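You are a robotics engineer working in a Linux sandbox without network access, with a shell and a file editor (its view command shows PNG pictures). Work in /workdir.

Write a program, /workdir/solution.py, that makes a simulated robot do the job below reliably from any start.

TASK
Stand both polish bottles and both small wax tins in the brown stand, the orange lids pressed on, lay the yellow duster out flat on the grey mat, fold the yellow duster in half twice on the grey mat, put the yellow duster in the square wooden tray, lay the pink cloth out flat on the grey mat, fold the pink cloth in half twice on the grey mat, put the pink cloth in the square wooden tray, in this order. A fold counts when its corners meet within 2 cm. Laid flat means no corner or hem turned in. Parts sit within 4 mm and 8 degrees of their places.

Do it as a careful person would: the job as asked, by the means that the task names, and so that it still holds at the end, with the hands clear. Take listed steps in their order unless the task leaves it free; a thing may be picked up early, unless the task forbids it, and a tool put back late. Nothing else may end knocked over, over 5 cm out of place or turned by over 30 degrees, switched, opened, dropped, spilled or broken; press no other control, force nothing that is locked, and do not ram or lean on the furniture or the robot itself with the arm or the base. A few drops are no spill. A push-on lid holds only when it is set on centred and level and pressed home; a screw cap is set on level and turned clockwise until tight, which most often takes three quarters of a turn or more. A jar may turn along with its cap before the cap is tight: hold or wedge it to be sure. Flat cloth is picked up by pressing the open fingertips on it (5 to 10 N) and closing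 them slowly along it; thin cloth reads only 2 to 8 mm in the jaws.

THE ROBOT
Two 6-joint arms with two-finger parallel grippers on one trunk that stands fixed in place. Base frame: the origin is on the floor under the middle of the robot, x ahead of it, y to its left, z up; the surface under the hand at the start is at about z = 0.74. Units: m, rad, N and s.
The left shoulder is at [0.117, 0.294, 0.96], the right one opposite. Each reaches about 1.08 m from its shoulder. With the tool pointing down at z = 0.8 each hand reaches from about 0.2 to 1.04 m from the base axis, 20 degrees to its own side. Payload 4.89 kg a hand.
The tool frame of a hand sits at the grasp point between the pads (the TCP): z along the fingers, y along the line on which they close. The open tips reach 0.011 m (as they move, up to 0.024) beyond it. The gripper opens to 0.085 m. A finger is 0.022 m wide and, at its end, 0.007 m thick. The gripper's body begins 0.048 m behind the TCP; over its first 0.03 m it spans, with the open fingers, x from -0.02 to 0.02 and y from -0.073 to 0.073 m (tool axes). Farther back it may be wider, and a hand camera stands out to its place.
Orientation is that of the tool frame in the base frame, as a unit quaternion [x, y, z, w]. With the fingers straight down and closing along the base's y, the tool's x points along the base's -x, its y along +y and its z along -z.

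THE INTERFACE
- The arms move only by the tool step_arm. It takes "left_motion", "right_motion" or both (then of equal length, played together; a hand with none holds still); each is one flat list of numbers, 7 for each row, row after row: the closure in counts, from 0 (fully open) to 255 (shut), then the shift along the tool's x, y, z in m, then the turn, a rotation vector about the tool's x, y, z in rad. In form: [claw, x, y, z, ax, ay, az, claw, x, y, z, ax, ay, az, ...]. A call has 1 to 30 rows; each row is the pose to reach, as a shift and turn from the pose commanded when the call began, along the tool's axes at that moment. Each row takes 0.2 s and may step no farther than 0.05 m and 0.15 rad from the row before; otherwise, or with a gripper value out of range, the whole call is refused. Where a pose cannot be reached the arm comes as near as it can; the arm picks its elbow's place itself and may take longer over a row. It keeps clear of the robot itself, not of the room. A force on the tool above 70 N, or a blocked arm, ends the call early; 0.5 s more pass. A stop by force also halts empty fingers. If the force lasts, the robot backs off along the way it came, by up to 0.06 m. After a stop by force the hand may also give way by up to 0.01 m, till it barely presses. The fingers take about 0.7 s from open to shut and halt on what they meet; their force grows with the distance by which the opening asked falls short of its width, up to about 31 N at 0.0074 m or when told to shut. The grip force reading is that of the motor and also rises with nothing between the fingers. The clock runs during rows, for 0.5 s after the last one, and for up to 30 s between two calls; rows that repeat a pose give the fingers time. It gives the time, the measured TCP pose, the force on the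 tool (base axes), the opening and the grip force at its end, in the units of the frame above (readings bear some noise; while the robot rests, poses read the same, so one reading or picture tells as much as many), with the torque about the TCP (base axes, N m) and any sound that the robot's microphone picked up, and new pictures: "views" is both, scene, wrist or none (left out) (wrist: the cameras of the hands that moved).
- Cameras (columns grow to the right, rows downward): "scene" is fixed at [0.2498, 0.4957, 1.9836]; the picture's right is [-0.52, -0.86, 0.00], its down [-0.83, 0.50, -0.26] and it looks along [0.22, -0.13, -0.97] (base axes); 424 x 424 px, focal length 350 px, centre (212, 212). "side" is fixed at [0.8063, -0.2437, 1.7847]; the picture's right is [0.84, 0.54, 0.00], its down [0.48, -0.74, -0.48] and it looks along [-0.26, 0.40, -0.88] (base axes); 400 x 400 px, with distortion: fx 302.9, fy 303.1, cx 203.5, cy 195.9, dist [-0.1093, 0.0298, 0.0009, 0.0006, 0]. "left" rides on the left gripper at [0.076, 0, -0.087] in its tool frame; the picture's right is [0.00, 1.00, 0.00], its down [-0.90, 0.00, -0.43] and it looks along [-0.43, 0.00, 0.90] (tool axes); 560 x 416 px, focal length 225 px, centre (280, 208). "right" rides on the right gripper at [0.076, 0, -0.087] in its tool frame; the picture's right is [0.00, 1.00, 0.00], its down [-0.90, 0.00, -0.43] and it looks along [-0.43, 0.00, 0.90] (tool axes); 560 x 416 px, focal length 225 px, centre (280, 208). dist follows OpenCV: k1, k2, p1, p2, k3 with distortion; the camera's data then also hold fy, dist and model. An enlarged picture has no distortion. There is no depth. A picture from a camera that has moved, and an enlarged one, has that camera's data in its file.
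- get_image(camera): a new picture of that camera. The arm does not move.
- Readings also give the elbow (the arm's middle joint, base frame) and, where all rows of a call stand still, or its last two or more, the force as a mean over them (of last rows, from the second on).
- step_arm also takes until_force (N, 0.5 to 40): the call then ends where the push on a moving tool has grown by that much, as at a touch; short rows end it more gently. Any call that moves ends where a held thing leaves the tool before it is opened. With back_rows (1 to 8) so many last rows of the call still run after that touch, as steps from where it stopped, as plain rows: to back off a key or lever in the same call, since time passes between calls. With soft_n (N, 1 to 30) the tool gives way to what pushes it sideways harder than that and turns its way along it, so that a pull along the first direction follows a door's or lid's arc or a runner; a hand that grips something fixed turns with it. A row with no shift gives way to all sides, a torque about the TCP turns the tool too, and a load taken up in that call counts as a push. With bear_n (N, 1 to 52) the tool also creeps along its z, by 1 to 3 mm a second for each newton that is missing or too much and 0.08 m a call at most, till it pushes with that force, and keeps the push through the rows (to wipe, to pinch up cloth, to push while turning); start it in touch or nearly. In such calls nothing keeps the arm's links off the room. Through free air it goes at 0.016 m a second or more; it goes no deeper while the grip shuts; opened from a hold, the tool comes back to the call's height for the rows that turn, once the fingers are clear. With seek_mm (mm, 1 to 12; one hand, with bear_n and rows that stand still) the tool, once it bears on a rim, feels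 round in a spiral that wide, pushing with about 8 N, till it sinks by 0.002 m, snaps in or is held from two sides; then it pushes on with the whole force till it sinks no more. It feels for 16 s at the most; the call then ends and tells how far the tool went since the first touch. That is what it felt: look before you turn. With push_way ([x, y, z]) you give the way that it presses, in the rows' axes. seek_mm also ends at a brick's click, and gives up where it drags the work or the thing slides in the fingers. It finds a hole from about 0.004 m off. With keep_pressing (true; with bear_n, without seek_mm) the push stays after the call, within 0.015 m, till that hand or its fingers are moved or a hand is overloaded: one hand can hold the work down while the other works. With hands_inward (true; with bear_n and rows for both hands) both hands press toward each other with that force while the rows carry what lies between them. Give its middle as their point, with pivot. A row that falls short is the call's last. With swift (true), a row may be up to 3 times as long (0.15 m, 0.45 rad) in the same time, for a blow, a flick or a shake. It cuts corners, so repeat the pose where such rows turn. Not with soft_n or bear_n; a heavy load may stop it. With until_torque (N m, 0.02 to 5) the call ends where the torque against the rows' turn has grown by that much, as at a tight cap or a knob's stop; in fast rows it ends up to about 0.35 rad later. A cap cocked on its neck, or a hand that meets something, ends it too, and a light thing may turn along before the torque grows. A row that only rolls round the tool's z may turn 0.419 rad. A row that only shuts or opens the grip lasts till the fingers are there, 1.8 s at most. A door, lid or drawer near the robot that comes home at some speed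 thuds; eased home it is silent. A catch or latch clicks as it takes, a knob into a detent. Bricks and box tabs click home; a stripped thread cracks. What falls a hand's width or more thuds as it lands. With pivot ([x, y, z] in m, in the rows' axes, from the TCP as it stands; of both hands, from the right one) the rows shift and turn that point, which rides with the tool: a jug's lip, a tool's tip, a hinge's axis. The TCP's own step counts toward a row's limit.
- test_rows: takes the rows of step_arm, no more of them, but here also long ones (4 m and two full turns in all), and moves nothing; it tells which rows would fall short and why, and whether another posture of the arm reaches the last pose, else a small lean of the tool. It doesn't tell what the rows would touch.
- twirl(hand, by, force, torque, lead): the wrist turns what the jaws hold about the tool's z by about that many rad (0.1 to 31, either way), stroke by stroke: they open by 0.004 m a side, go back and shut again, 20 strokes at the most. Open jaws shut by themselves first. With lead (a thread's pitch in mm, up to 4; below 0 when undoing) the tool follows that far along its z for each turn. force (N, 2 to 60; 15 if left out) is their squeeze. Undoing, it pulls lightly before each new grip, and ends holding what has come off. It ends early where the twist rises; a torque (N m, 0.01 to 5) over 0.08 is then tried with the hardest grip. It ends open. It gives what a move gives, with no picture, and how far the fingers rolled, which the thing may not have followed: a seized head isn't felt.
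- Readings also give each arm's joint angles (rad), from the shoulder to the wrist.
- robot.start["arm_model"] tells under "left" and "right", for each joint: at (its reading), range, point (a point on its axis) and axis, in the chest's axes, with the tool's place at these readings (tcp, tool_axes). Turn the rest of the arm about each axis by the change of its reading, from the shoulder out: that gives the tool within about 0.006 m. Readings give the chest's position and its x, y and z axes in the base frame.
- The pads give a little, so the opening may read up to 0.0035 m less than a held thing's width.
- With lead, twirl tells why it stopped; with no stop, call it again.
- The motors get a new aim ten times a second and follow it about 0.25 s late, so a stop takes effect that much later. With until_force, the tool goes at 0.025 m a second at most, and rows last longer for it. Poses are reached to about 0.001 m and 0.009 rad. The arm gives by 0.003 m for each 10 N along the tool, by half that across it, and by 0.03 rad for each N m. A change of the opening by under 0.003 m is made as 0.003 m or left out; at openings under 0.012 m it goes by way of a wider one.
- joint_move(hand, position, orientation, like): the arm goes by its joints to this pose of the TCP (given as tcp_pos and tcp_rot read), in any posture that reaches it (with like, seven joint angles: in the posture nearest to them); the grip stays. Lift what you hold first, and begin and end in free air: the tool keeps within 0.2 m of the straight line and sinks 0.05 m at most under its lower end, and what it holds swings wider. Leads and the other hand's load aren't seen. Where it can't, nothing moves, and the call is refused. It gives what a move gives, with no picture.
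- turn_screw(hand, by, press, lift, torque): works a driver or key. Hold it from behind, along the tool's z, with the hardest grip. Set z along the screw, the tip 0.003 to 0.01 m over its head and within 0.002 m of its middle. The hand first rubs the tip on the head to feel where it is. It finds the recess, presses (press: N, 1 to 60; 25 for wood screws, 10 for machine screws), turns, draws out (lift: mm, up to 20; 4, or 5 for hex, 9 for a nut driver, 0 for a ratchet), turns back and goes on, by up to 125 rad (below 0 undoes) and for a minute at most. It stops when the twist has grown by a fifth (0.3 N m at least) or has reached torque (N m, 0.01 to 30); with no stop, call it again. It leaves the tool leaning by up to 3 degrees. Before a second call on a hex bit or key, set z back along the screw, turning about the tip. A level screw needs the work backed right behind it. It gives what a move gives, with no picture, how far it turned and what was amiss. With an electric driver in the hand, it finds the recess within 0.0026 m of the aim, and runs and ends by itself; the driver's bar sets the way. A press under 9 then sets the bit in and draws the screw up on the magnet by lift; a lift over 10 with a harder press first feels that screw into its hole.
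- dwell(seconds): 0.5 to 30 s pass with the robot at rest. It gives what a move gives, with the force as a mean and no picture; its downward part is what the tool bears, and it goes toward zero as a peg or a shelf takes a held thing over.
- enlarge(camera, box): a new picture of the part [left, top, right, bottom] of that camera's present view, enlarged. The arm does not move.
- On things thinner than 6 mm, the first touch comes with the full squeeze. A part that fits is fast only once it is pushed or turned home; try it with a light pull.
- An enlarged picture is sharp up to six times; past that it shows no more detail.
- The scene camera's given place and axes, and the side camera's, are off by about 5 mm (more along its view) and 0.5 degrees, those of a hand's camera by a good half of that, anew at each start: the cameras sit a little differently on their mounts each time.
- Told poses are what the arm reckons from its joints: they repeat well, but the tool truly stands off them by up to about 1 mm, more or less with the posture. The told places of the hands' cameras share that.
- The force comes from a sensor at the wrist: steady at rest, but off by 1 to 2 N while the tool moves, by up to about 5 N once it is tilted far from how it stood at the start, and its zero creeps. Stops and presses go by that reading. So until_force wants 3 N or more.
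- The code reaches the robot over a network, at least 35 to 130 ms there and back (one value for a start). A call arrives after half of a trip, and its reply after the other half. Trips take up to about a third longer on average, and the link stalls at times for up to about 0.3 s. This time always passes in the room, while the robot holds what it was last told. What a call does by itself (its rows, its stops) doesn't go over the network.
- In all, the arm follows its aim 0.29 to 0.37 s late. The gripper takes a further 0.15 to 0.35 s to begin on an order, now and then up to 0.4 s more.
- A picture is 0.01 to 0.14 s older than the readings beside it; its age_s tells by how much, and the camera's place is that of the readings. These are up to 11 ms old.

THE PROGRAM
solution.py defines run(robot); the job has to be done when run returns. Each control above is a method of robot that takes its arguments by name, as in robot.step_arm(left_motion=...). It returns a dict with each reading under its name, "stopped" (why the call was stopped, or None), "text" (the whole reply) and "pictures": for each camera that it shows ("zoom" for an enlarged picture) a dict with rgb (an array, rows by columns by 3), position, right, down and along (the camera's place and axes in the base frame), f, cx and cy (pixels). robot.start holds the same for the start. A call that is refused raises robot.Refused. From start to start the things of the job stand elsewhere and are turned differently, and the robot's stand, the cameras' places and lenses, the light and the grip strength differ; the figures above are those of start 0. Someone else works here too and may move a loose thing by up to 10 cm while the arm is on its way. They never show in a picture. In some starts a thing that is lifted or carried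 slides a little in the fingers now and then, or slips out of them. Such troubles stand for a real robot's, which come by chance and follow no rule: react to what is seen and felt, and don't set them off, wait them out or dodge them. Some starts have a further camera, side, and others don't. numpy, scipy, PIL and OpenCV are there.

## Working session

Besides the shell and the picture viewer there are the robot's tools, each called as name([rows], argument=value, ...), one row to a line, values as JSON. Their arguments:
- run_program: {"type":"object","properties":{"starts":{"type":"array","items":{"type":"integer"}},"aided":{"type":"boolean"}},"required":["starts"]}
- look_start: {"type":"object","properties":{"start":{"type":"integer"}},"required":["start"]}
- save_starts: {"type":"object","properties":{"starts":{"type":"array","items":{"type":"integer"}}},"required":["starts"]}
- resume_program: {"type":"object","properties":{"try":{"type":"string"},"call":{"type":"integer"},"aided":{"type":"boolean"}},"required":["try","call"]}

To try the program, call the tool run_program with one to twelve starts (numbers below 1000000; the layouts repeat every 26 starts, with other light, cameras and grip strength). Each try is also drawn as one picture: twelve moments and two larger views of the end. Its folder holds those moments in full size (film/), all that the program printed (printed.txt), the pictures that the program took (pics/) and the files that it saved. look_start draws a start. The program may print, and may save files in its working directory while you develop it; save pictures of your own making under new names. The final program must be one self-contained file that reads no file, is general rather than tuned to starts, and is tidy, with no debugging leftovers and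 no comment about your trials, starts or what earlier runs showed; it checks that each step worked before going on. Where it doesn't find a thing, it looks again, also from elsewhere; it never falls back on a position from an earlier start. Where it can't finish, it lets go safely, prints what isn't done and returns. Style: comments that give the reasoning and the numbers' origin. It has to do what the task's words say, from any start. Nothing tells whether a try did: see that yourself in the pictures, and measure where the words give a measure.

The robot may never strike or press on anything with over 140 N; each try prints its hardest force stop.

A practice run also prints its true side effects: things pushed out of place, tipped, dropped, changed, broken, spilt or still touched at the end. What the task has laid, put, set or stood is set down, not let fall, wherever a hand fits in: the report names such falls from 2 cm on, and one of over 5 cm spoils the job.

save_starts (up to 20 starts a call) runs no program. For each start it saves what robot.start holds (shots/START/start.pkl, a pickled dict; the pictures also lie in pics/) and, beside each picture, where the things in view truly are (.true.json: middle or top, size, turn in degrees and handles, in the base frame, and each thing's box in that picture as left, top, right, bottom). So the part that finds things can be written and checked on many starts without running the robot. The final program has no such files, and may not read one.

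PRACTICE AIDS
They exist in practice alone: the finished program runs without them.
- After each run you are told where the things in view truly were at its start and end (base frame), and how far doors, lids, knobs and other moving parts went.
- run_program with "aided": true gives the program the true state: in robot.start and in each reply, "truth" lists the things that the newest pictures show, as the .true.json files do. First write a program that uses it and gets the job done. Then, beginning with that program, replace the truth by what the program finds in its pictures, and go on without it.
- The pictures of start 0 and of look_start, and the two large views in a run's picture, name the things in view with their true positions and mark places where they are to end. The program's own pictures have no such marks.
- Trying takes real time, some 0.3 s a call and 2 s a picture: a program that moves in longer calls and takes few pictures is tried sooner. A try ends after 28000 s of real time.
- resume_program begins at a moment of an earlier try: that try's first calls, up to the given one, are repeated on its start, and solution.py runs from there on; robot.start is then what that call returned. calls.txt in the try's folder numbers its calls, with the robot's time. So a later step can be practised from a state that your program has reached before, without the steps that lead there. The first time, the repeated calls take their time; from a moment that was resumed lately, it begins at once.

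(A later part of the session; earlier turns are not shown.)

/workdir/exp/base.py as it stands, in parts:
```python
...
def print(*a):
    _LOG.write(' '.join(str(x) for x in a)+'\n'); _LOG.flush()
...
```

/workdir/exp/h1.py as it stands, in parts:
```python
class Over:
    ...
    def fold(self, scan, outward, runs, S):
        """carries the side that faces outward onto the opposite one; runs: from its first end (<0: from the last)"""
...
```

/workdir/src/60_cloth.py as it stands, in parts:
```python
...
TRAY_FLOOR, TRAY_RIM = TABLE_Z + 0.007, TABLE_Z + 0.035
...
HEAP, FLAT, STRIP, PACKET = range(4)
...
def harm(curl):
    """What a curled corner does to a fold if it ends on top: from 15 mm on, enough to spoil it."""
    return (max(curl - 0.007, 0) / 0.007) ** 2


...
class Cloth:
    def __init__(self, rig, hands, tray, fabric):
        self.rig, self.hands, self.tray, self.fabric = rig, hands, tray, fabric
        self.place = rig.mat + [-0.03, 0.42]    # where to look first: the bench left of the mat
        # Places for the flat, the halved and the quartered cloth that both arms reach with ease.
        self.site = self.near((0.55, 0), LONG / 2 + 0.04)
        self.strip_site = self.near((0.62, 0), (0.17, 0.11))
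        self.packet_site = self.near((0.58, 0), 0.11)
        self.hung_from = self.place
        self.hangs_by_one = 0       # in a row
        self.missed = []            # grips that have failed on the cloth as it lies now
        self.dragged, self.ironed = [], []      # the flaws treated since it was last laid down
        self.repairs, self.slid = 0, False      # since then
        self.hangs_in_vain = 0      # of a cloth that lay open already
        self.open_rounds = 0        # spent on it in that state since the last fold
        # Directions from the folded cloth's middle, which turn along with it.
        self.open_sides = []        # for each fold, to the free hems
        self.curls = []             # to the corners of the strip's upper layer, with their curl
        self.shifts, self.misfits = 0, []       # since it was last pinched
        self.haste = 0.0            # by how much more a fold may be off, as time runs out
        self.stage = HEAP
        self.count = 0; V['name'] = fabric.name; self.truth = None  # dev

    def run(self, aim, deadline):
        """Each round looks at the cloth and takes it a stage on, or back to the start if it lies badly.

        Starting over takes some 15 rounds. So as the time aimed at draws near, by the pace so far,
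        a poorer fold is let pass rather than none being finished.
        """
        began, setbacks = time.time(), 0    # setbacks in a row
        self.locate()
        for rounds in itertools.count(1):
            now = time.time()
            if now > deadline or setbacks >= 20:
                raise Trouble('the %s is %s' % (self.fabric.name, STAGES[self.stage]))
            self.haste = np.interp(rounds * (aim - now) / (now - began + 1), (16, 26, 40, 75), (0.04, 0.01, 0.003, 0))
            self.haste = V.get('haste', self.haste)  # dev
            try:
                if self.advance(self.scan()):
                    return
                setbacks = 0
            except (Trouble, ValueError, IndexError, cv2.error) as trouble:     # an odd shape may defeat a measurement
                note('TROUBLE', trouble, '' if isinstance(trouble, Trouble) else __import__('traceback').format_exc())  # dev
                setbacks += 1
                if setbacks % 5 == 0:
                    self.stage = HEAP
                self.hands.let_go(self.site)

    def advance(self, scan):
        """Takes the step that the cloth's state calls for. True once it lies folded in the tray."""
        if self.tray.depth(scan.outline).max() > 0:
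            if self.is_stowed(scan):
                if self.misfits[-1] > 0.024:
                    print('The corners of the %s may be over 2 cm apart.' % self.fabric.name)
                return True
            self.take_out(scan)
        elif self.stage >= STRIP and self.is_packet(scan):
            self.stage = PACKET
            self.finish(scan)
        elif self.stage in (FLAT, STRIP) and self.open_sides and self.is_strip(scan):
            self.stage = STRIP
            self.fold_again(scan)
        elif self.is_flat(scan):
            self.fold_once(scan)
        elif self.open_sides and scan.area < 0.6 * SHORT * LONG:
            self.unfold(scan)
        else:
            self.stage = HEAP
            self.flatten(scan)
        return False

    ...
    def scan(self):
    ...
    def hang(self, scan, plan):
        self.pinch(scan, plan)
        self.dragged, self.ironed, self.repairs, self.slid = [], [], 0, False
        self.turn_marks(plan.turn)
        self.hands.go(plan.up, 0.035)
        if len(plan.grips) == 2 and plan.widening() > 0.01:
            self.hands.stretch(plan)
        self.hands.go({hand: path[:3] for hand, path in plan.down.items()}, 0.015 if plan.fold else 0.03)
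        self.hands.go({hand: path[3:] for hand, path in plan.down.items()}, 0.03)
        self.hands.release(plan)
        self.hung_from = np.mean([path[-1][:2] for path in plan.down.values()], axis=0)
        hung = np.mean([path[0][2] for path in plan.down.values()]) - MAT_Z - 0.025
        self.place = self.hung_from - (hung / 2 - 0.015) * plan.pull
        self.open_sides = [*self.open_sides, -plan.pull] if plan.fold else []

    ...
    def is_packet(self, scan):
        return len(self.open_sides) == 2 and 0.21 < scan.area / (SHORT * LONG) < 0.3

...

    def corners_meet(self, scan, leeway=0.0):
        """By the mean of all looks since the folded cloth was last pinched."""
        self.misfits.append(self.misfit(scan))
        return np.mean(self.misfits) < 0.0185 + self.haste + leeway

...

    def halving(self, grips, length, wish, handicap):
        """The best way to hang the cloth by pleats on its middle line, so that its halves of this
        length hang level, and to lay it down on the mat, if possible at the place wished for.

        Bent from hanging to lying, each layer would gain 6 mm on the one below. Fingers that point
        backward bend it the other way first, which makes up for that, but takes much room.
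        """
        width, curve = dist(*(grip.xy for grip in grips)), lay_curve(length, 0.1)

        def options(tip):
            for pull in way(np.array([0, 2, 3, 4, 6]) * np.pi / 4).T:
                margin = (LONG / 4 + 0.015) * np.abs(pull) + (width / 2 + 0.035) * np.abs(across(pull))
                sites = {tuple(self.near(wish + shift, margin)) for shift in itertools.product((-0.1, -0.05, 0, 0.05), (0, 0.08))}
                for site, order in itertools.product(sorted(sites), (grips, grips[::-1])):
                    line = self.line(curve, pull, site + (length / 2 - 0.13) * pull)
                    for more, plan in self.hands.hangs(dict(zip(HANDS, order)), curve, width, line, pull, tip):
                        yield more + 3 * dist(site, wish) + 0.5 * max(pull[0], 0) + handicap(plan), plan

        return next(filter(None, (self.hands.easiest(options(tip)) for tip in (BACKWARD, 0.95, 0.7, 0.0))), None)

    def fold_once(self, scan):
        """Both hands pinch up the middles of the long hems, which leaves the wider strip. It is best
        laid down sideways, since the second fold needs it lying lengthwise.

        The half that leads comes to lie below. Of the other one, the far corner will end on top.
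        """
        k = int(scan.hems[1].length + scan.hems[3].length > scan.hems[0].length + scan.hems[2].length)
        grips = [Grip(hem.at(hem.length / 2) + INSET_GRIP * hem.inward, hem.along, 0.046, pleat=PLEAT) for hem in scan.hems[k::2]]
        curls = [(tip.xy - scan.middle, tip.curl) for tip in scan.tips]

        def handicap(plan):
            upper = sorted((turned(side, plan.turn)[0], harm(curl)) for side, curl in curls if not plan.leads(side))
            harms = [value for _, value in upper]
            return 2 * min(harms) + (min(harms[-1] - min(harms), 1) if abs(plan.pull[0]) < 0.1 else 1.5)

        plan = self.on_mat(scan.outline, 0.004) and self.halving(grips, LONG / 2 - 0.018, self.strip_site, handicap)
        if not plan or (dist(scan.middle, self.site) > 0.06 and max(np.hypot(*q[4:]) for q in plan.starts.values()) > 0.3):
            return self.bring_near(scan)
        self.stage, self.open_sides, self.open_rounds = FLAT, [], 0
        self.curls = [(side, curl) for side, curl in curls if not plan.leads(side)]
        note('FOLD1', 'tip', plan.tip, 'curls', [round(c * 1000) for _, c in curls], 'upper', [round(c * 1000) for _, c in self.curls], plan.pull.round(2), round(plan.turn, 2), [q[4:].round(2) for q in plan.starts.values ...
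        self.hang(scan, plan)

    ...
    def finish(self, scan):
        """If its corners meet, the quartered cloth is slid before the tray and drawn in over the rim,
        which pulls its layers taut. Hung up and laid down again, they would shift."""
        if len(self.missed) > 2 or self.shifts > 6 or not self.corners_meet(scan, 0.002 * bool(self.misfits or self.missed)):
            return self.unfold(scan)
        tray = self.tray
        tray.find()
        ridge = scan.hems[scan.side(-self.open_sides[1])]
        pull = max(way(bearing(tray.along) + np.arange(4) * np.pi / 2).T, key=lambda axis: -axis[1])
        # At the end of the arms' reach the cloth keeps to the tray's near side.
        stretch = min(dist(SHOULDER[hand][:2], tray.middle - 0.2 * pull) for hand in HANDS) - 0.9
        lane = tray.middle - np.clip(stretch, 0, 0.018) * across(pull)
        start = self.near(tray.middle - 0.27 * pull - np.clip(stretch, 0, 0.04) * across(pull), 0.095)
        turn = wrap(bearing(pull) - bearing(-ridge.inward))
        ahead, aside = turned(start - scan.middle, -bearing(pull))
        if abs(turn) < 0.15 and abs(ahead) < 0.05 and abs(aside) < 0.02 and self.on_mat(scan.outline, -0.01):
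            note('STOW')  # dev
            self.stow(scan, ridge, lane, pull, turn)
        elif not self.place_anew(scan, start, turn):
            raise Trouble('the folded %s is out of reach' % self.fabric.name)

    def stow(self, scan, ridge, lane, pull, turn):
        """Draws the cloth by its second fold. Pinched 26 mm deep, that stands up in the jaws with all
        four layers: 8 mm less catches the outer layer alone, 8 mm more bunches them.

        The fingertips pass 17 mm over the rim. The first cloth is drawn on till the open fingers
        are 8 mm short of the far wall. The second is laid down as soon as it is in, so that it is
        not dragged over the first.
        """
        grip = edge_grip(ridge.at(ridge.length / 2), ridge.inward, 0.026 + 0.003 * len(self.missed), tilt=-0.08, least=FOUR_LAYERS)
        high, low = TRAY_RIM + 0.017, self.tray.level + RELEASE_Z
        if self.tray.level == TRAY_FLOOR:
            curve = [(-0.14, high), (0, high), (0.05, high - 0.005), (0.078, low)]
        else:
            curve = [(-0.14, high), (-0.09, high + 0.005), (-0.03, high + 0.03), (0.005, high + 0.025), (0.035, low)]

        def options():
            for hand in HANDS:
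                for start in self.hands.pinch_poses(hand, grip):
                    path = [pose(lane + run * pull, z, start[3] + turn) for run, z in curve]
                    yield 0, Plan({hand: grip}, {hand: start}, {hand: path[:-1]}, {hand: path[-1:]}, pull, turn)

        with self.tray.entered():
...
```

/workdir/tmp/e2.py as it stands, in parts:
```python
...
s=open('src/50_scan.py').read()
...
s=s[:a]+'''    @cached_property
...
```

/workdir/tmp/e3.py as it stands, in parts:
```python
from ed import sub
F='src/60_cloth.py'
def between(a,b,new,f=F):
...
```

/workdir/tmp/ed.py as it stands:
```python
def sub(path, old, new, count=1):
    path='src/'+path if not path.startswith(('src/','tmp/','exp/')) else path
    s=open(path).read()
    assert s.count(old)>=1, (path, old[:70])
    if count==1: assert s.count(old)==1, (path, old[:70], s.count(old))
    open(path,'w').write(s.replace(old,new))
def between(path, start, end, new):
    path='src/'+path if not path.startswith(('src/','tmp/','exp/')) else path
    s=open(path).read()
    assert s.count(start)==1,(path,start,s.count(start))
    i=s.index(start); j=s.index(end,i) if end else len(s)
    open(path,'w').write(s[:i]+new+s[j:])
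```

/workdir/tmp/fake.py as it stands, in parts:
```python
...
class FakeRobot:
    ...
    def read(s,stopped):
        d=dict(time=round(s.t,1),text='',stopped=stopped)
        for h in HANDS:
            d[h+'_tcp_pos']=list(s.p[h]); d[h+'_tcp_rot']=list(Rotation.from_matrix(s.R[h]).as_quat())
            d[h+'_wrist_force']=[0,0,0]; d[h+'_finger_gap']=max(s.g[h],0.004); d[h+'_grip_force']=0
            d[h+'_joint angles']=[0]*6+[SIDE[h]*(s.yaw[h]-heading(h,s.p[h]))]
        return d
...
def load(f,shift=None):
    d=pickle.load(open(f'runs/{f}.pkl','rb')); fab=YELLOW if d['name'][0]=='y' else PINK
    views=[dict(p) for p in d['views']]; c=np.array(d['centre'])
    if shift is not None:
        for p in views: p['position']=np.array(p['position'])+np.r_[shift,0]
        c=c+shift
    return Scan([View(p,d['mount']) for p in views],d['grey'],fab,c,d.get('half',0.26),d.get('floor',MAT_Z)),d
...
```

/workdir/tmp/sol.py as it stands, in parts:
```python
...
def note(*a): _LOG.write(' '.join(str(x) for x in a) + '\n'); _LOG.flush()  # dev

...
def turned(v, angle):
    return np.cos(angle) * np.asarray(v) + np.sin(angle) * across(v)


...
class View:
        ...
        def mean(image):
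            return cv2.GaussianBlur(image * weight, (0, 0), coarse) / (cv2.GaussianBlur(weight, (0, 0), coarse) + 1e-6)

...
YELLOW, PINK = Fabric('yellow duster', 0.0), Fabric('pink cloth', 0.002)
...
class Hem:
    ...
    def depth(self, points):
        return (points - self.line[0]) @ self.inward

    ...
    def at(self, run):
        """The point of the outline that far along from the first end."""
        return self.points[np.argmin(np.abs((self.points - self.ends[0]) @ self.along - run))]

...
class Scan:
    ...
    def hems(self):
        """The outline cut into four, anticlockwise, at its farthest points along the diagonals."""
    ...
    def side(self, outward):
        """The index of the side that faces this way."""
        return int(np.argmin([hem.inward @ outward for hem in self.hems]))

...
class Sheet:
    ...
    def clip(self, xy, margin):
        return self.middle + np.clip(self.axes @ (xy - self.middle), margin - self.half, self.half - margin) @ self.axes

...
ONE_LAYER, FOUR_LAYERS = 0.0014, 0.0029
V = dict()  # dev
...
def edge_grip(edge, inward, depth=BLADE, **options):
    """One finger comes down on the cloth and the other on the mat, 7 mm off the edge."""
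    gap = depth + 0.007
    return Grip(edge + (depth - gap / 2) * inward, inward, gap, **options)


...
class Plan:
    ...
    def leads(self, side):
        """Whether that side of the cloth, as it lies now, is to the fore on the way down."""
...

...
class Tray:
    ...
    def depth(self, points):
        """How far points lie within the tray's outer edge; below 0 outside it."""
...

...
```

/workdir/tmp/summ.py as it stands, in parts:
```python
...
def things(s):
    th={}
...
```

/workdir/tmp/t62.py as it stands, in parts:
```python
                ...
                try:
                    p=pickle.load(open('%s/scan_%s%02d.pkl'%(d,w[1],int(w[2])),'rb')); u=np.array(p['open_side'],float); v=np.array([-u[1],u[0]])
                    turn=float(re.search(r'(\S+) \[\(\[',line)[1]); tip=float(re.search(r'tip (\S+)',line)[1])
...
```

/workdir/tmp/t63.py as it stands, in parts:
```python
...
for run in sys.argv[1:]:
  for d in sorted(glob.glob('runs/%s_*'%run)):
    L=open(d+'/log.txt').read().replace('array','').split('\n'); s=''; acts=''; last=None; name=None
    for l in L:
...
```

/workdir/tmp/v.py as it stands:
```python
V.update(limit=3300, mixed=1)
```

```bash
cd /workdir && export PYTHONPATH=$PYTHONPATH:tmp && grep -n -A12 "def load" tmp/fake.py; cat > tmp/t64.py <<'EOF'
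"""ridge pinches: ridge profile against what the jaws read and what came of it"""
from fake import *
import ast
rot=lambda v,a: turned(np.asarray(v,float),a)
for run in sys.argv[2:]:
  for n,d in enumerate(sorted(glob.glob('runs/%s_*'%run))):
    if n%2!=int(sys.argv[1]): continue
    L=open(d+'/log.txt').read().replace('array','').split('\n'); act=None; miss=0
    for l in L:
        if re.match('STOW|ALIGN',l): act=l.split()[0]; gap=None
        elif re.match('FOLD',l): miss=0; act=None
        elif l.startswith('  bear') and act: bear=ast.literal_eval(l[l.index('['):])[0]
        elif l.startswith('  shut') and act: shut=ast.literal_eval(l[l.index('['):])[0]
        elif l.startswith('  lifted') and act:
            gap=ast.literal_eval(l[l.index('['):])[0][0]*1000
            sc,p=load(pf); u=np.array(p['open_side'],float); ridge=sc.hems[sc.side(-u)]; at=ridge.at(ridge.length/2)
            prof=[np.median([sc.grid.read(sc.height,at+x*ridge.inward+t*ridge.along) for t in (-0.008,0,0.008)])*1000 for x in (0.004,0.01,0.016,0.022,0.028,0.034,0.044,0.06)]
            x=np.sort(ridge.depth(prev[:,:2]))*1000
            print(d[-12:-9],d[-3:],pf[-3:],act.ljust(5),'depth',26+3*miss,'gap %4.1f'%gap,'bear %.1f %.1f'%((bear[0]-.742)*1000,bear[1]),'prof',np.round(prof).astype(int),'corners',x.astype(int),'sum',int(x.sum()),'bow %d'%(ridge.depth(at)*1000))
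            miss+=gap<2.9; act=None
        elif l.startswith('scan') and '[[' in l:
            prev=np.array(ast.literal_eval(l[l.index('[['):])); w=l.split(); pf='%s/scan_%s%02d'%(d[5:],w[1],int(w[2]))
EOF
(python tmp/t64.py 0 077 078 > tmp/o0 2>&1 & python tmp/t64.py 1 077 078 > tmp/o1 2>&1; wait); sort -k8 -n tmp/o0 tmp/o1
```

```text
32:def load(f,shift=None):
33-    d=pickle.load(open(f'runs/{f}.pkl','rb')); fab=YELLOW if d['name'][0]=='y' else PINK
34-    views=[dict(p) for p in d['views']]; c=np.array(d['centre'])
35-    if shift is not None:
36-        for p in views: p['position']=np.array(p['position'])+np.r_[shift,0]
37-        c=c+shift
38-    return Scan([View(p,d['mount']) for p in views],d['grey'],fab,c,d.get('half',0.26),d.get('floor',MAT_Z)),d
39-def matof(s): return np.array([k[1] for k in things(s) if k[0]=='grey mat'][0][:2])
40-def rig_for(mat):
41-    rig=Rig(FakeRobot()); rig.mat=mat; rig.corner=mat+WALLS
42-    st=mat+[-0.015,-0.411]
43-    rig.keep_clear_of('stand', st, way(np.pi / 2), STAND_HALF, SEAT[LID] + LID.height)
44-    rig.keep_clear_of('bottles', st + [0, -0.07], way(np.pi / 2), (0.045, 0.012), SEAT[BOTTLE] + BOTTLE.height - 0.006)
077 210 p16 ALIGN depth 29 gap  2.0 bear -2.0 5.0 prof [18 16 13 13 11  9  6  7] corners [124 134 137 151] sum 547 bow 1
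077 215 y18 ALIGN depth 26 gap  2.0 bear -1.3 4.5 prof [17 20 22 22 21 19 16 14] corners [132 135 138 145] sum 550 bow 1
077 210 p15 ALIGN depth 26 gap  2.4 bear -1.6 4.8 prof [ 9 12 12 12 12 13  9  6] corners [124 130 134 148] sum 538 bow 0
077 213 y07 ALIGN depth 26 gap  2.4 bear -1.5 5.2 prof [12 13 13 13 12 10  7  5] corners [136 148 151 161] sum 597 bow -1
077 213 y23 ALIGN depth 26 gap  2.4 bear -1.5 5.1 prof [ 6  7  7  6  5  5  8 18] corners [111 150 160 161] sum 583 bow 0
077 215 y19 ALIGN depth 29 gap  2.4 bear -1.4 4.3 prof [15 14 13 14 17 24 19 14] corners [130 138 141 151] sum 563 bow 3
078 244 p12 STOW  depth 26 gap  2.4 bear -1.1 4.9 prof [ 8 17 18 17 16 15 12  6] corners [118 144 144 147] sum 555 bow 0
078 244 y09 STOW  depth 26 gap  2.4 bear -0.9 4.1 prof [11 11  9  8 11 15 19 19] corners [132 137 138 156] sum 565 bow 1
078 236 y12 STOW  depth 26 gap  2.9 bear -1.0 4.7 prof [15 20 20 20 22 23 22 18] corners [128 130 135 137] sum 532 bow -1
077 211 y11 ALIGN depth 26 gap  3.1 bear -1.2 4.7 prof [16 17 14 11  8  7  6  4] corners [131 132 134 139] sum 538 bow -1
077 227 y12 ALIGN depth 26 gap  3.1 bear -0.2 4.8 prof [15 17 16 14 12  8  6  7] corners [125 135 140 149] sum 551 bow 0
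078 253 y06 STOW  depth 26 gap  3.1 bear -1.7 4.9 prof [11 14 13 10  9  7  6  5] corners [138 140 143 164] sum 587 bow -1
077 210 p17 ALIGN depth 32 gap  3.2 bear -2.5 5.2 prof [15 10  8  7  7  8  7  9] corners [128 139 143 157] sum 568 bow 1
077 210 y16 ALIGN depth 26 gap  3.2 bear -1.6 4.1 prof [24 25 23 20 12  8  5  5] corners [126 126 137 146] sum 536 bow 0
077 210 y17 STOW  depth 26 gap  3.2 bear -1.4 4.5 prof [17 17  9  7  6  5  5  5] corners [125 131 141 148] sum 546 bow 1
077 213 y08 ALIGN depth 29 gap  3.2 bear -1.6 5.2 prof [12 12  8  7  7  8  8  6] corners [137 142 152 165] sum 598 bow 5
077 213 y24 ALIGN depth 29 gap  3.2 bear -1.7 5.0 prof [12 11  7  7  7 10 16 16] corners [111 148 154 158] sum 573 bow 3
077 215 y20 ALIGN depth 32 gap  3.2 bear -2.1 4.2 prof [15 14 14 15 17 23 19 14] corners [128 136 139 149] sum 553 bow 3
077 231 y25 ALIGN depth 26 gap  3.2 bear -1.2 4.3 prof [14 16 15 12 10  9 10  8] corners [107 129 136 143] sum 517 bow 0
078 244 p13 STOW  depth 29 gap  3.2 bear -1.3 4.3 prof [19 19 17 16 15 14 10  7] corners [111 138 146 146] sum 543 bow 1
078 244 y10 STOW  depth 29 gap  3.2 bear -1.4 5.2 prof [19 18 11 10  9 12 16 18] corners [132 136 138 157] sum 565 bow 2
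078 235 p07 STOW  depth 26 gap  3.3 bear -0.9 4.5 prof [15 15 13  9 10 10  8 11] corners [132 150 152 153] sum 589 bow 0
078 235 y11 STOW  depth 26 gap  3.3 bear -0.7 4.8 prof [15 15 14  9  7  6  6  6] corners [113 136 136 137] sum 524 bow 0
077 216 y22 ALIGN depth 26 gap  3.5 bear -0.4 4.5 prof [14 14 13 11 10  8  5  5] corners [108 141 144 153] sum 548 bow 0
078 234 y09 STOW  depth 26 gap  3.5 bear 0.4 4.6 prof [17 18 17 16 14 13 13 12] corners [136 141 146 156] sum 580 bow 0
078 242 p08 STOW  depth 26 gap  3.5 bear -0.8 3.9 prof [16 16 15 14 13 13 10  6] corners [ 99 136 136 166] sum 537 bow 0
078 242 y12 STOW  depth 26 gap  3.5 bear -0.9 4.1 prof [15 15 13 11  9  7  6  7] corners [123 136 145 145] sum 549 bow 0
077 209 y11 ALIGN depth 26 gap  3.6 bear -1.0 4.8 prof [13 13 12 11 11 11 10  6] corners [131 137 138 156] sum 564 bow 0
077 214 y18 ALIGN depth 26 gap  3.6 bear -0.8 4.2 prof [14 18 18 17 15 11  9 10] corners [126 134 135 149] sum 545 bow 0
078 239 y09 STOW  depth 26 gap  3.6 bear -1.0 5.2 prof [8 8 8 8 9 7 6 8] corners [114 144 147 152] sum 558 bow 0
078 253 p07 STOW  depth 26 gap  3.6 bear -2.0 5.1 prof [13 12 11  9  8  6  6  8] corners [132 141 147 153] sum 575 bow 0
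078 238 y20 STOW  depth 26 gap  4.1 bear -1.3 4.1 prof [12 12 10  8  7  5  5  5] corners [116 143 144 146] sum 551 bow -3
077 212 y14 ALIGN depth 26 gap  4.2 bear -1.8 4.1 prof [16 21 20 17 12 11 11  8] corners [125 133 145 149] sum 554 bow 0
077 231 y10 ALIGN depth 26 gap  6.7 bear -1.2 4.8 prof [16 17 15 13 10  9  7  5] corners [116 123 127 136] sum 503 bow 0
077 208 y38 ALIGN depth 26 gap  7.2 bear -0.8 5.2 prof [20 23 23 21 13 10  6  5] corners [127 138 138 144] sum 548 bow 0
078 239 p14 STOW  depth 26 gap  9.1 bear -1.1 4.8 prof [19 20 19 17 15 13 10  6] corners [132 139 141 152] sum 566 bow 3
078 245 p12 STOW  depth 26 gap 10.9 bear -0.9 4.5 prof [20 22 21 15 12  9  8  5] corners [142 145 145 152] sum 586 bow -2
078 245 y08 STOW  depth 26 gap 10.9 bear -0.7 4.4 prof [17 17 16 15 11  9  6  6] corners [134 143 146 150] sum 575 bow 0
077 215 y08 ALIGN depth 26 gap 11.2 bear -1.2 4.5 prof [14 16 15 12  8  6  6  7] corners [141 144 145 149] sum 580 bow 0
```

```bash
cd /workdir && export PYTHONPATH=$PYTHONPATH:tmp && ls runs/078_start239/film | tail -5; tail -5 runs/078_start239/calls.txt | cut -c1-200; python - <<'EOF'
import cv2,glob,numpy as np
fs=sorted(glob.glob('runs/078_start239/film/*'))
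print([(f.split('/')[-1],cv2.imread(f).shape) for f in fs][-4:])
im=cv2.imread('runs/078_start239/film.png'); print(im.shape)
EOF
```

```text
07_649s.png
08_803s.png
09_943s.png
10_1163s.png
11_1322s.png
671 1312.7 s step_arm
672 1314.2 s step_arm
673 1315.7 s step_arm
674 1316.6 s step_arm
675 1321.5 s step_arm
[('08_803s.png', (400, 640, 3)), ('09_943s.png', (400, 640, 3)), ('10_1163s.png', (400, 640, 3)), ('11_1322s.png', (400, 640, 3))]
(1000, 1280, 3)
```

View /workdir/runs/078_start239/film.png

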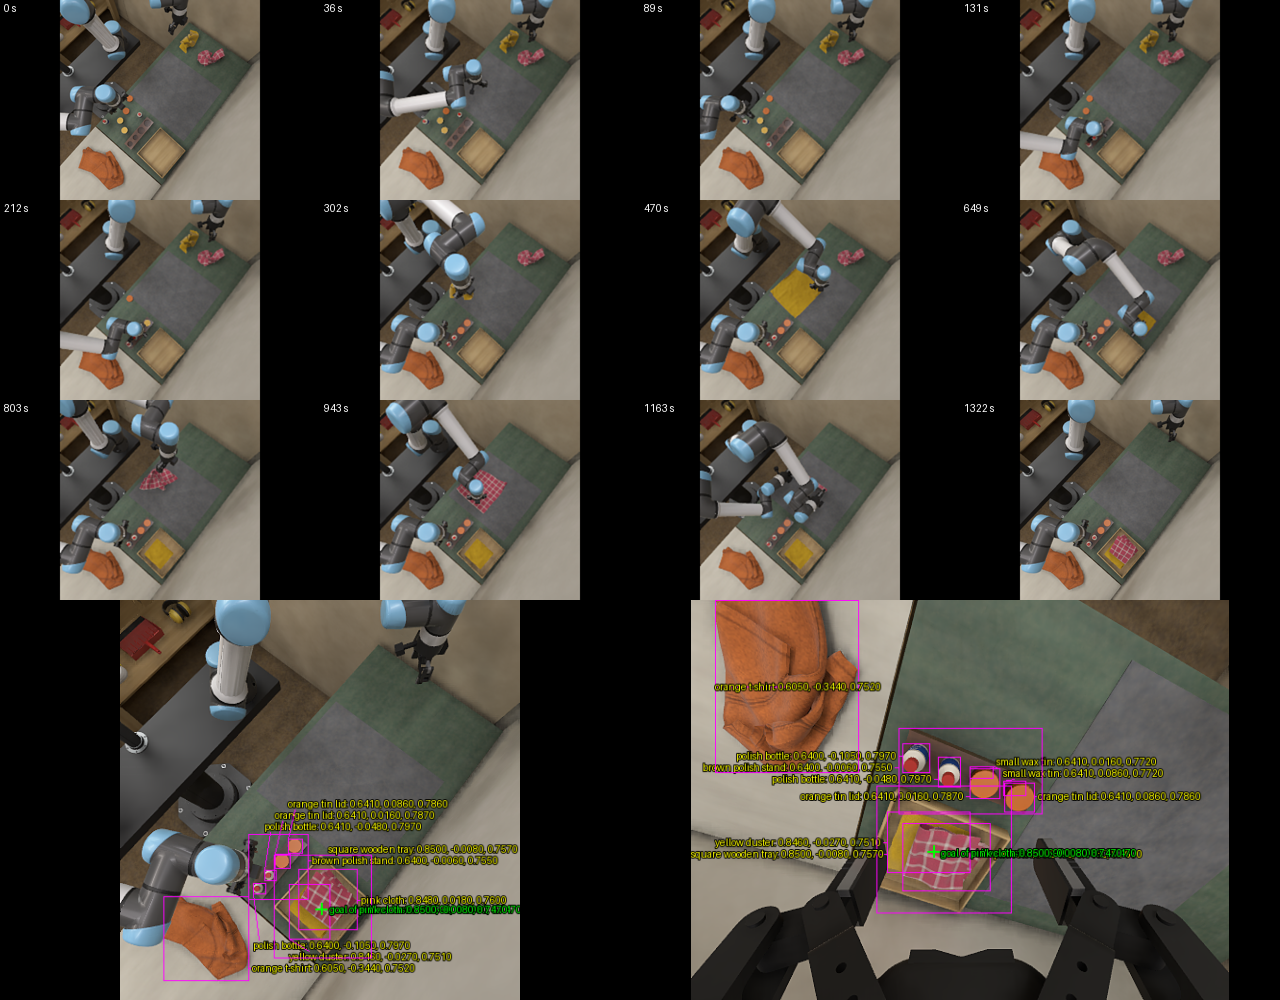

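```bash
cd /workdir && python - <<'EOF'
import glob,re,ast
rows=[]
for d in sorted(glob.glob('runs/078_*')):
    L=open(d+'/log.txt').read().split('\n'); act=None
    for i,l in enumerate(L):
        if l.startswith('FOLD1'): act=1
        elif l.startswith('scan') and act:
            w=l.split(); e1=int(w[w.index('e1')+1]); area=float(w[w.index('area')+1]); s=next((x for x in L[i+1:i+3] if x.startswith('  strip')),None); act=None
            if s:
                m=re.match(r'  strip (\S+) (\[.*?\]) (\[.*?\])',s.replace('np.float64','').replace('(','').replace(')',''))
                ln,br,tp=float(m[1]),ast.literal_eval(m[2]),ast.literal_eval(m[3]); fr=0.002*(w[1]=='p')
                ok=0.45<area/(.293*.315)<0.56 and 0.275<ln<0.302+fr and all(abs(b-0.157)<0.008 for b in br) and all(t<0.017 for t in tp)
                rows.append((e1,d[-3:],w[1]+w[2],ln,br,tp,ok))
for r in sorted(rows): print(*r)
EOF
cat src/90_run.py; cat dev.sh build.sh
```

```text
8 235 p5 0.297 [0.159, 0.157] [0.002, 0.005] True
8 241 y17 0.294 [0.156, 0.157] [0.001, 0.006] True
9 238 p5 0.298 [0.157, 0.157] [0.008, 0.002] True
9 244 y7 0.293 [0.154, 0.157] [0.003, 0.005] True
9 245 p10 0.295 [0.156, 0.155] [0.005, 0.01] True
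9 245 y6 0.296 [0.157, 0.156] [0.004, 0.004] True
9 252 y23 0.295 [0.157, 0.156] [0.003, 0.005] True
10 241 y12 0.293 [0.155, 0.156] [0.001, 0.004] True
10 241 y7 0.3 [0.157, 0.155] [0.001, 0.004] True
10 253 p5 0.298 [0.159, 0.157] [0.002, 0.002] True
11 252 y7 0.292 [0.156, 0.158] [0.003, 0.007] True
11 253 y4 0.299 [0.155, 0.154] [0.006, 0.002] True
11 254 y11 0.296 [0.155, 0.155] [0.002, 0.008] True
12 236 y10 0.298 [0.155, 0.155] [0.004, 0.007] True
14 239 p12 0.297 [0.157, 0.157] [0.009, 0.002] True
16 234 y7 0.289 [0.157, 0.156] [0.003, 0.001] True
21 235 y9 0.299 [0.158, 0.154] [0.002, 0.009] True
21 242 y10 0.294 [0.155, 0.157] [0.008, 0.003] True
23 238 y18 0.295 [0.156, 0.155] [0.002, 0.008] True
24 239 y7 0.289 [0.157, 0.157] [0.005, 0.005] True
25 244 p10 0.298 [0.156, 0.155] [0.002, 0.006] True
28 242 p6 0.31 [0.16, 0.156] [0.007, 0.004] False
45 254 y27 0.296 [0.158, 0.156] [0.002, 0.007] True


# ---------------------------------------------------------------------------------------------
# The job
# ---------------------------------------------------------------------------------------------
PATIENCE = 26000    # s of real time, of the 28000 that the job may take


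def run(robot):
    deadline = time.time() + PATIENCE
    deadline = time.time() + V.get('limit', 3300)  # dev
    rig = Rig(robot)
    hands = Hands(rig)
    hands.chance = np.random.default_rng(int(robot.start['pictures']['scene']['position'][0] * 1e5))  # dev
    if V.get('mixed'): V['haste'] = 0.0 if hands.chance.random() < 0.3 else 0.04; note('HASTE', V['haste'])  # dev
    try:
        rig.survey()
        pickle.dump((rig.mount, rig.grey, rig.mat), open('rig.pkl', 'wb'))  # dev
        tray = Tray(rig)
        tray.find()
    except Trouble as trouble:
        print('Nothing is done:', trouble)
        return
    parts = Parts(rig, tray)
    try:
        if V.get('noparts'): rig.boxes['parts'] = (np.r_[rig.mat + [-0.32, -0.6], 0], np.r_[rig.mat + [-0.04, -0.275], 0.83]); parts.stand = rig.mat + [-0.015, -0.411]; raise Trouble('skipped')  # dev
        parts.run()
    except Trouble as trouble:
        print('Not done:', trouble)
        note('PARTSFAILED', trouble)  # dev
    note('parts done', rig.state['time'], time.time() - _T0)  # dev
    along = way(np.pi / 2) if parts.along is None else parts.along
    rig.keep_clear_of('stand', parts.stand, along, STAND_HALF, SEAT[LID] + LID.height)
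    rig.keep_clear_of('bottles', parts.stand - 0.07 * along, along, (0.045, 0.012), SEAT[BOTTLE] + BOTTLE.height - 0.006)
    for fabric, share in ((YELLOW, 0.55), (PINK, 1.0)):     # of the time that is left
        note('CLOTH', fabric.name)  # dev
        try:
            Cloth(rig, hands, tray, fabric).run(time.time() + share * (deadline - time.time()), deadline)
            tray.level += 0.012     # four layers as they lie
            note('DONE')  # dev
        except Trouble as trouble:
            print('Not done:', trouble)
            note('FAILED', trouble)  # dev
    with suppress(Trouble):
        rig.travel({hand: rig.park(hand) for hand in HANDS}, JAW)
    note('end', rig.state['time'], time.time() - _T0)  # dev
#!/bin/bash
# ./dev.sh "noparts=1, limit=1800"
cd /workdir; echo "V.update($1)" > tmp/v.py; ./build.sh tmp/v.py
#!/bin/bash
# ./build.sh exp/x.py : dev build with that main;  ./build.sh dev : real main with logs;  ./build.sh final
cd /workdir
case "$1" in
 final) cat src/*.py | grep -v '# dev$' | python3 -c "
import sys,re
s=sys.stdin.read(); s=re.sub(r'\n{4,}','\n\n\n',s); print(s.rstrip())" > solution.py ;;
 dev) cat src/*.py > solution.py ;;
 *) cat src/*.py "$@" > solution.py ;;
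esac
python3 -m py_compile solution.py && cp solution.py tmp/sol.py
```

```bash
cd /workdir && export PYTHONPATH=$PYTHONPATH:tmp && cp -r src old/src_0115 && python - <<'EOF'
from ed import *
f='src/60_cloth.py'
sub(f,"""        self.shifts, self.misfits = 0, []       # since it was last pinched
""","""        self.shifts = 0             # since it was last pinched
        self.apart = None           # how far apart its four corners seem to lie
""")
sub(f,"""            self.haste = np.interp(rounds * (aim - now) / (now - began + 1), (16, 26, 40, 75), (0.04, 0.01, 0.003, 0))""",
"""            self.haste = np.interp(rounds * (aim - now) / (now - began + 1), (16, 28, 50), (0.03, 0.005, 0))""")
sub(f,"""                if self.misfits[-1] > 0.024:
""","""                if self.apart > 0.023:
""")
sub(f,"""        self.shifts, self.misfits = 0, []
        try:""","""        self.shifts = 0
        try:""")
sub(f,"""        self.dragged, self.ironed, self.repairs, self.slid = [], [], 0, False
""","""        self.dragged, self.ironed, self.repairs, self.slid, self.apart = [], [], 0, False, None
""")
between(f,"    def corners_meet(","    def halving(",'''    def may_stay(self, scan, limit):
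        """Whether the quartered cloth is good enough to go on with.

        One look may mistake an edge, so each is averaged with those before it. Corners that meet
        within 2 cm then read up to 28 mm. Only beyond that is it worth starting over, since all
        handling leaves creases that make the next folds less exact.
        """
        misfit = self.misfit(scan)
        self.apart = misfit if self.apart is None else (self.apart + misfit) / 2
        return self.apart < limit + self.haste

    def is_stowed(self, scan):
        """Taking the second cloth out again might disturb the first, so it is given more leeway."""
        if V.get('retake') and self.fabric is PINK and self.stage == PACKET: V['retake'] = 0; self.may_stay(scan, 0); note('FORCED'); return False  # dev
        return (self.stage == PACKET and self.is_packet(scan) and self.tray.depth(scan.outline).min() > 0.002
                and self.may_stay(scan, 0.031 if self.tray.level == TRAY_FLOOR else 0.034))

''')
sub(f,"""        if len(self.missed) > 2 or self.shifts > 6 or not self.corners_meet(scan, 0.002 * bool(self.misfits or self.missed)):""",
"""        if len(self.missed) > 2 or self.shifts > 6 or not self.may_stay(scan, 0.04 if self.apart is None else 0.028):""")
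sub(f,"""        The half that leads comes to lie below. Of the other one, the far corner will end on top.
""","""        The half that leads comes to lie below. The other one's corners will be the outer ones,
        where a curl does harm: the far corner ends on top, and the near one may get tucked under.
""")
sub(f,"""            upper = sorted((turned(side, plan.turn)[0], harm(curl)) for side, curl in curls if not plan.leads(side))
            harms = [value for _, value in upper]
            return 2 * min(harms) + (min(harms[-1] - min(harms), 1) if abs(plan.pull[0]) < 0.1 else 1.5)
""","""            near, far = (curl for _, curl in sorted((turned(side, plan.turn)[0], curl) for side, curl in curls if not plan.leads(side)))
            least = harm(min(near, far))
            return (2 * least + (max(near, 0.004) + max(far, 0.004)) / 0.004
                    + (min(harm(far) - least, 1) if abs(plan.pull[0]) < 0.1 else 1.5))
""")
sub(f,"""        \"\"\"Draws the cloth by its second fold. Pinched 26 mm deep, that stands up in the jaws with all
        four layers: 8 mm less catches the outer layer alone, 8 mm more bunches them.
""","""        \"\"\"Draws the cloth by its second fold. Pinched 27 mm deep, that stands up in the jaws with all
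        four layers: 8 mm less catches the outer layer alone, 8 mm more bunches them. Where the outer
        layer bulges over the 8 mm of the four, the inner fold lies deeper within it.
""")
sub(f,"""        grip = edge_grip(ridge.at(ridge.length / 2), ridge.inward, 0.026 + 0.003 * len(self.missed), tilt=-0.08, least=FOUR_LAYERS)
""","""        middle = ridge.at(ridge.length / 2)
        bulge = scan.grid.read(scan.height, middle + np.linspace(0.028, 0.056, 8)[:, None] * ridge.inward).mean() - 0.008
        depth = 0.027 + np.clip(0.7 * bulge, 0, 0.0045) + 0.003 * len(self.missed)
        note('  depth', round(depth, 4))  # dev
        grip = edge_grip(middle, ridge.inward, depth, tilt=-0.08, least=FOUR_LAYERS)
""")
sub(f,"(0.005, high + 0.025), (0.035, low)]","(0.01, high + 0.025), (0.045, low)]")
EOF
grep -n "misfits\|corners_meet" src/*.py tmp/t40.py tmp/t56.py; sed -n 1,60p tmp/t40.py; cat tmp/t56.py
```

```text
from fake import *
import traceback
out=[]
sol.note=lambda *a: out.append(' '.join(map(str,a))) if not str(a[0]).startswith((' ',)) else None
Hands.peek=lambda *a: None
cv2.imwrite=lambda *a: None
V['tag']='x'; Cloth.misfit=lambda s,sc: 0.01
for s in map(int,sys.argv[1:]):
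    mat=matof(s); print('==',s,mat)
    for rep in range(1):
        rig=rig_for(mat); tray=Tray(rig); tray.middle,tray.along=mat+[0.2-0.04*rep,-0.43],way(1.48+0.18*rep)
        tray.find=lambda: rig.travel({LEFT: rig.park(LEFT), RIGHT: rig.vantage(RIGHT, tray.middle, 0.42, heading(RIGHT, tray.middle))}, JAW, hold=2)
        rig.truth=[]
        h=Hands(rig); h.chance=np.random.default_rng(s); rg=np.random.default_rng(s+rep*100)
        c=Cloth(rig,h,tray,PINK); out.clear(); T=time.time(); c.place=c.site
        curls=rg.choice([0.003,0.003,0.014],4)
        try:
            for k in range(12):
                n=len(c.open_sides)
                if n==0: sc=synth(c.place,0.292,0.313,0.05+rep*np.pi/2,curls)
                elif n==1: sc=synth(c.place,0.157,0.293,bearing(c.open_sides[0]))
                else: sc=synth(c.place,0.156,0.146,bearing(c.open_sides[0]))
                if n: out.append('%s'%c.on_mat(sc.outline))
                if c.advance(sc): out.append('DONE'); break
        except Trouble as e: out.append('TROUBLE %s'%e)
        except Exception: traceback.print_exc()
        print('  ',' | '.join(re.sub(r'\[array.*','',x.strip()).replace(' ','')[:70] for x in out),'%.1fs'%(time.time()-T),flush=True)
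from fake import *
Hands.peek=lambda *a: None
V['tag']='x'; Cloth.misfit=lambda s,sc: 0.03
mat=matof(7); rig=rig_for(mat); tray=Tray(rig); tray.middle,tray.along=mat+[0.18,-0.415],way(1.55); tray.find=lambda: None; rig.truth=[]
c=Cloth(rig,Hands(rig),tray,PINK); c.locate=lambda: None; c.place=c.site
def scan():
    n=len(c.open_sides)
    return synth(c.place,0.292,0.313,0.05) if n==0 else synth(c.place,0.157,0.293,bearing(c.open_sides[0])) if n==1 else synth(c.place,0.156,0.146,bearing(c.open_sides[0]))
c.scan=scan
c.run(time.time()+5,time.time()+60); print('ok',c.haste)
```

```bash
cd /workdir && export PYTHONPATH=$PYTHONPATH:tmp && ./dev.sh "limit=4000, haste=0.0, retake=1" && python tmp/t40.py 0 2 7 13 2>&1 | cut -c1-330 & cd /workdir; sleep 1; python - <<'EOF'
import glob,re,ast,numpy as np
for d in sorted(glob.glob('runs/078_*')):
    L=open(d+'/log.txt').read().replace('np.float64','').split('\n')
    for i,l in enumerate(L):
        if l.startswith('scan') and '[[' in l:
            w=l.split(); op=float(w[w.index('open')+1]); c=np.array(ast.literal_eval(l[l.index('[['):]))
            if op>0.955:
                fl=next((x for x in L[i+1:i+2] if x.startswith('  flaws')),'')
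                act=next(x for x in L[i+1:] if re.match('[A-Z]{3}',x)).split()[0]
                sides=[np.linalg.norm(c[k,:2]-c[k-1,:2])*1000 for k in range(4)]
                print(d[-3:],(w[1]+w[2]).ljust(3),op,'z',((c[:,2]-.742)*1000).round().astype(int),'sides',np.round(sides).astype(int),act.ljust(5),fl[8:70].replace('(','').replace(')',''))
EOF
wait
```

```text
234 y4  0.96 z [1 1 1 1] sides [314 288 303 283] DRAG  0.003 [0.021, -27]
234 y5  0.99 z [1 1 1 1] sides [313 291 307 288] DRAG  0.001 [0.013, 141]
234 y6  0.98 z [1 1 1 1] sides [316 289 308 293] FOLD1 
234 p11 0.97 z [ 3  1  1 11] sides [308 257 282 287] IRON  0.006 [0.029, -154]
234 p12 0.98 z [ 2  1  1 11] sides [308 259 285 287] PAIR  0.006 [0.025, -143]
234 p13 0.98 z [3 1 1 3] sides [299 262 288 290] DRAG  0.006 [0.026, -140]
234 p14 0.96 z [3 1 1 3] sides [300 259 289 290] IRON  0.003 [0.026, -141]
234 p15 0.96 z [3 1 1 3] sides [300 256 286 290] PAIR  0.003 [0.028, -142]
235 y5  0.97 z [7 1 4 1] sides [311 247 297 290] DRAG  0.006 [0.028, -68]
235 y6  0.98 z [7 1 5 1] sides [312 261 298 287] IRON  0.003 [0.022, -54]
235 y8  0.97 z [7 1 1 1] sides [312 281 312 283] FOLD1 
235 p4  0.99 z [4 1 1 1] sides [308 294 317 285] FOLD1 
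236 y5  0.97 z [1 1 4 5] sides [313 293 295 295] DRAG  0.002 [0.016, -117]
236 y6  1.0 z [1 1 4 5] sides [311 290 307 295] NUDGE 
236 y7  0.99 z [1 1 4 5] sides [312 293 304 292] NUDGE 
236 y8  0.96 z [2 2 3 5] sides [301 283 314 294] DRAG  0.002 [0.019, 7]
236 y9  0.98 z [1 2 3 5] sides [307 285 313 296] FOLD1 
236 p11 0.98 z [8 1 8 1] sides [297 278 311 276] DRAG  0.005 [0.015, -70]
236 p12 0.98 z [8 1 7 1] sides [296 279 311 276] IRON  0.007 [0.018, -56]
236 p13 0.98 z [8 1 8 1] sides [297 279 312 275] PAIR  0.007 [0.016, -50]
238 y5  0.97 z [1 1 1 1] sides [295 280 309 277] DRAG  0.001 [0.018, -172, 0.018, 62]
238 y6  0.98 z [1 3 1 1] sides [295 284 314 277] DRAG  0.003 [0.017, 22]
238 y7  0.99 z [2 6 1 1] sides [296 290 312 276] IRON  0.001 [0.018, 20]
238 y8  0.99 z [2 6 1 1] sides [295 290 312 275] DRAG  0.001 [0.018, 63]
238 y9  0.98 z [2 4 1 1] sides [293 288 313 277] IRON  0.003 [0.017, 63]
238 y10 0.98 z [2 4 1 1] sides [292 288 313 276] PAIR  0.005 [0.017, 61]
238 y15 0.96 z [10 14  5 14] sides [307 284 305 290] DRAG  0.002 [0.023, -20]
238 y17 0.96 z [11 14  4 14] sides [305 283 307 290] FOLD1 
238 p4  0.99 z [1 6 3 1] sides [312 292 318 285] FOLD1 
239 y5  0.97 z [10  9  4 17] sides [308 291 308 283] NUDGE 
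239 y6  0.98 z [10 11  4 17] sides [311 288 306 287] FOLD1 
239 p11 0.96 z [ 2 14  2  5] sides [302 288 307 294] FOLD1 
241 y4  0.97 z [1 6 1 2] sides [311 287 309 294] DRAG  0.003 [0.014, -140]
241 y5  0.98 z [1 6 1 2] sides [313 285 312 295] IRON  0.003 [0.013, -143]
241 y6  0.98 z [1 5 1 2] sides [314 284 309 295] FOLD1 
241 y11 0.99 z [2 1 1 1] sides [317 289 313 293] FOLD1 
241 y16 0.98 z [7 1 1 1] sides [315 283 314 293] FOLD1 
242 y7  0.99 z [7 9 1 3] sides [316 285 299 292] DRAG  0.003 [0.016, -146]
242 y8  0.99 z [7 9 1 3] sides [315 282 303 293] NUDGE 
242 y9  0.99 z [6 9 1 3] sides [314 285 305 290] FOLD1 
242 p3  0.99 z [ 1 13  1  3] sides [316 273 294 290] DRAG  0.004 [0.017, -165]
242 p4  1.0 z [ 1 13  1  4] sides [316 272 294 292] IRON  0.006 [0.015, -167]
242 p5  1.0 z [ 1 18  1  4] sides [316 280 304 292] FOLD1 
244 y5  0.97 z [ 8 16  1  5] sides [310 276 303 291] DRAG  0.002 [0.018, -139]
244 y6  0.99 z [ 8 16  1  5] sides [310 276 304 294] FOLD1 
244 p4  0.97 z [10  7  1  6] sides [313 249 285 287] DRAG  0.004 [0.035, -33]
244 p5  0.98 z [10  6  1  6] sides [313 255 289 293] IRON  0.003 [0.031, -67]
244 p6  0.99 z [10  4  1  6] sides [313 255 287 293] PAIR  0.004 [0.031, -46]
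244 p7  0.96 z [10  1  1  1] sides [313 261 296 277] DRAG  0.005 [0.024, -53, 0.016, 169]
244 p8  0.97 z [10  1  1  1] sides [314 292 307 283] DRAG  0.008 [0.017, 178]
244 p9  0.98 z [10  1  1  1] sides [314 294 306 282] FOLD1 
245 y5  0.98 z [6 1 5 1] sides [315 284 312 292] FOLD1 
252 y6  0.98 z [14  1  1  1] sides [305 288 310 288] FOLD1 
252 y17 0.97 z [18  1  9  1] sides [294 272 311 279] DRAG  0.002 [0.021, -50, 0.014, 125]
252 y18 0.96 z [18  1  9  1] sides [295 274 301 277] DRAG  0.003 [0.024, -34, 0.015, 2, 0.012, 129]
252 y19 0.96 z [10  1  9  1] sides [292 263 309 279] IRON  0.004 [0.037, -50, 0.015, 125]
252 y20 0.97 z [12  4  9  1] sides [297 230 276 279] PAIR  0.001 [0.045, -43, 0.014, 120]
252 y21 0.96 z [18  1  5  1] sides [291 281 313 271] DRAG  0.001 [0.02, 161, 0.019, -170]
252 y22 0.99 z [14  1  5  1] sides [308 282 310 285] FOLD1 
253 y3  0.99 z [1 4 1 1] sides [314 290 314 293] FOLD1 
253 p3  0.98 z [1 1 1 1] sides [285 258 316 295] DRAG  0.005 [0.027, 56]
253 p4  1.0 z [1 1 1 1] sides [315 287 316 295] FOLD1 
254 y7  0.97 z [ 8  5  4 10] sides [306 290 312 281] DRAG  0.006 [0.016, -166, 0.015, -90]
254 y8  0.96 z [5 4 3 2] sides [308 286 312 280] DRAG  0.001 [0.018, 17]
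254 y9  0.97 z [5 5 4 5] sides [310 291 309 279] IRON  0.002 [0.016, -65]
254 y10 0.97 z [5 5 4 1] sides [310 291 309 281] FOLD1 
254 y18 0.97 z [1 1 1 1] sides [268 286 316 265] IRON  0.004 [0.035, 18]
254 y19 0.97 z [1 1 1 1] sides [269 286 316 263] PAIR  0.005 [0.034, 26]
254 y20 0.98 z [1 1 3 1] sides [277 287 317 261] DRAG  0.002 [0.036, 46]
254 y21 0.99 z [1 1 3 1] sides [276 291 316 262] IRON  0.003 [0.034, 39]
254 y22 0.99 z [1 1 3 1] sides [274 291 316 263] PAIR  0.003 [0.034, 55]
== 0 [0.605 0.405]
   FOLD1tip1.1curls[14,3,3,3]upper[3,3][-0.710.71]0.73 | True | SHIFT['left'][0.005-0.099]-0.79 | True | FOLD2tip1.1excess0.0[-1.0.]-0.0 | True | SHIFT['left'][0.333-0.015]1.49 | True | STOW | False | FORCED | TAKEOUT | TROUBLEthereisnoclearwayforthehands 17.3s
== 2 [0.555 0.505]
   FOLD1tip1.1curls[14,3,3,3]upper[3,3][-1.0.]1.52 | True | SHIFT['left'][0.03-0.076]1.57 | True | SHIFT['left'][0.040.]-0.0 | True | FOLD2tip1.1excess0.0[1.0.]-0.0 | True | SHIFT['left'][0.077-0.015]-1.65 | True | STOW | False | DONE 49.8s
== 7 [0.655 0.005]
   FOLD1tip1.1curls[14,3,14,14]upper[14,3][-0.-1.]-0.05 | True | FOLD2tip1.1excess0.0[1.0.]-0.0 | True | SHIFT['right'][0.195-0.15]-1.65 | True | STOW | False | DONE 9.7s
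== 13 [0.855 0.005]
   FOLD1tip1.1curls[14,14,14,14]upper[14,14][0.1.]-0.05 | True | FOLD2tip1.1excess0.0[-1.0.]-0.0 | True | SHIFT['right'][0.373-0.15]1.49 | True | STOW | False | DONE 13.3s
```

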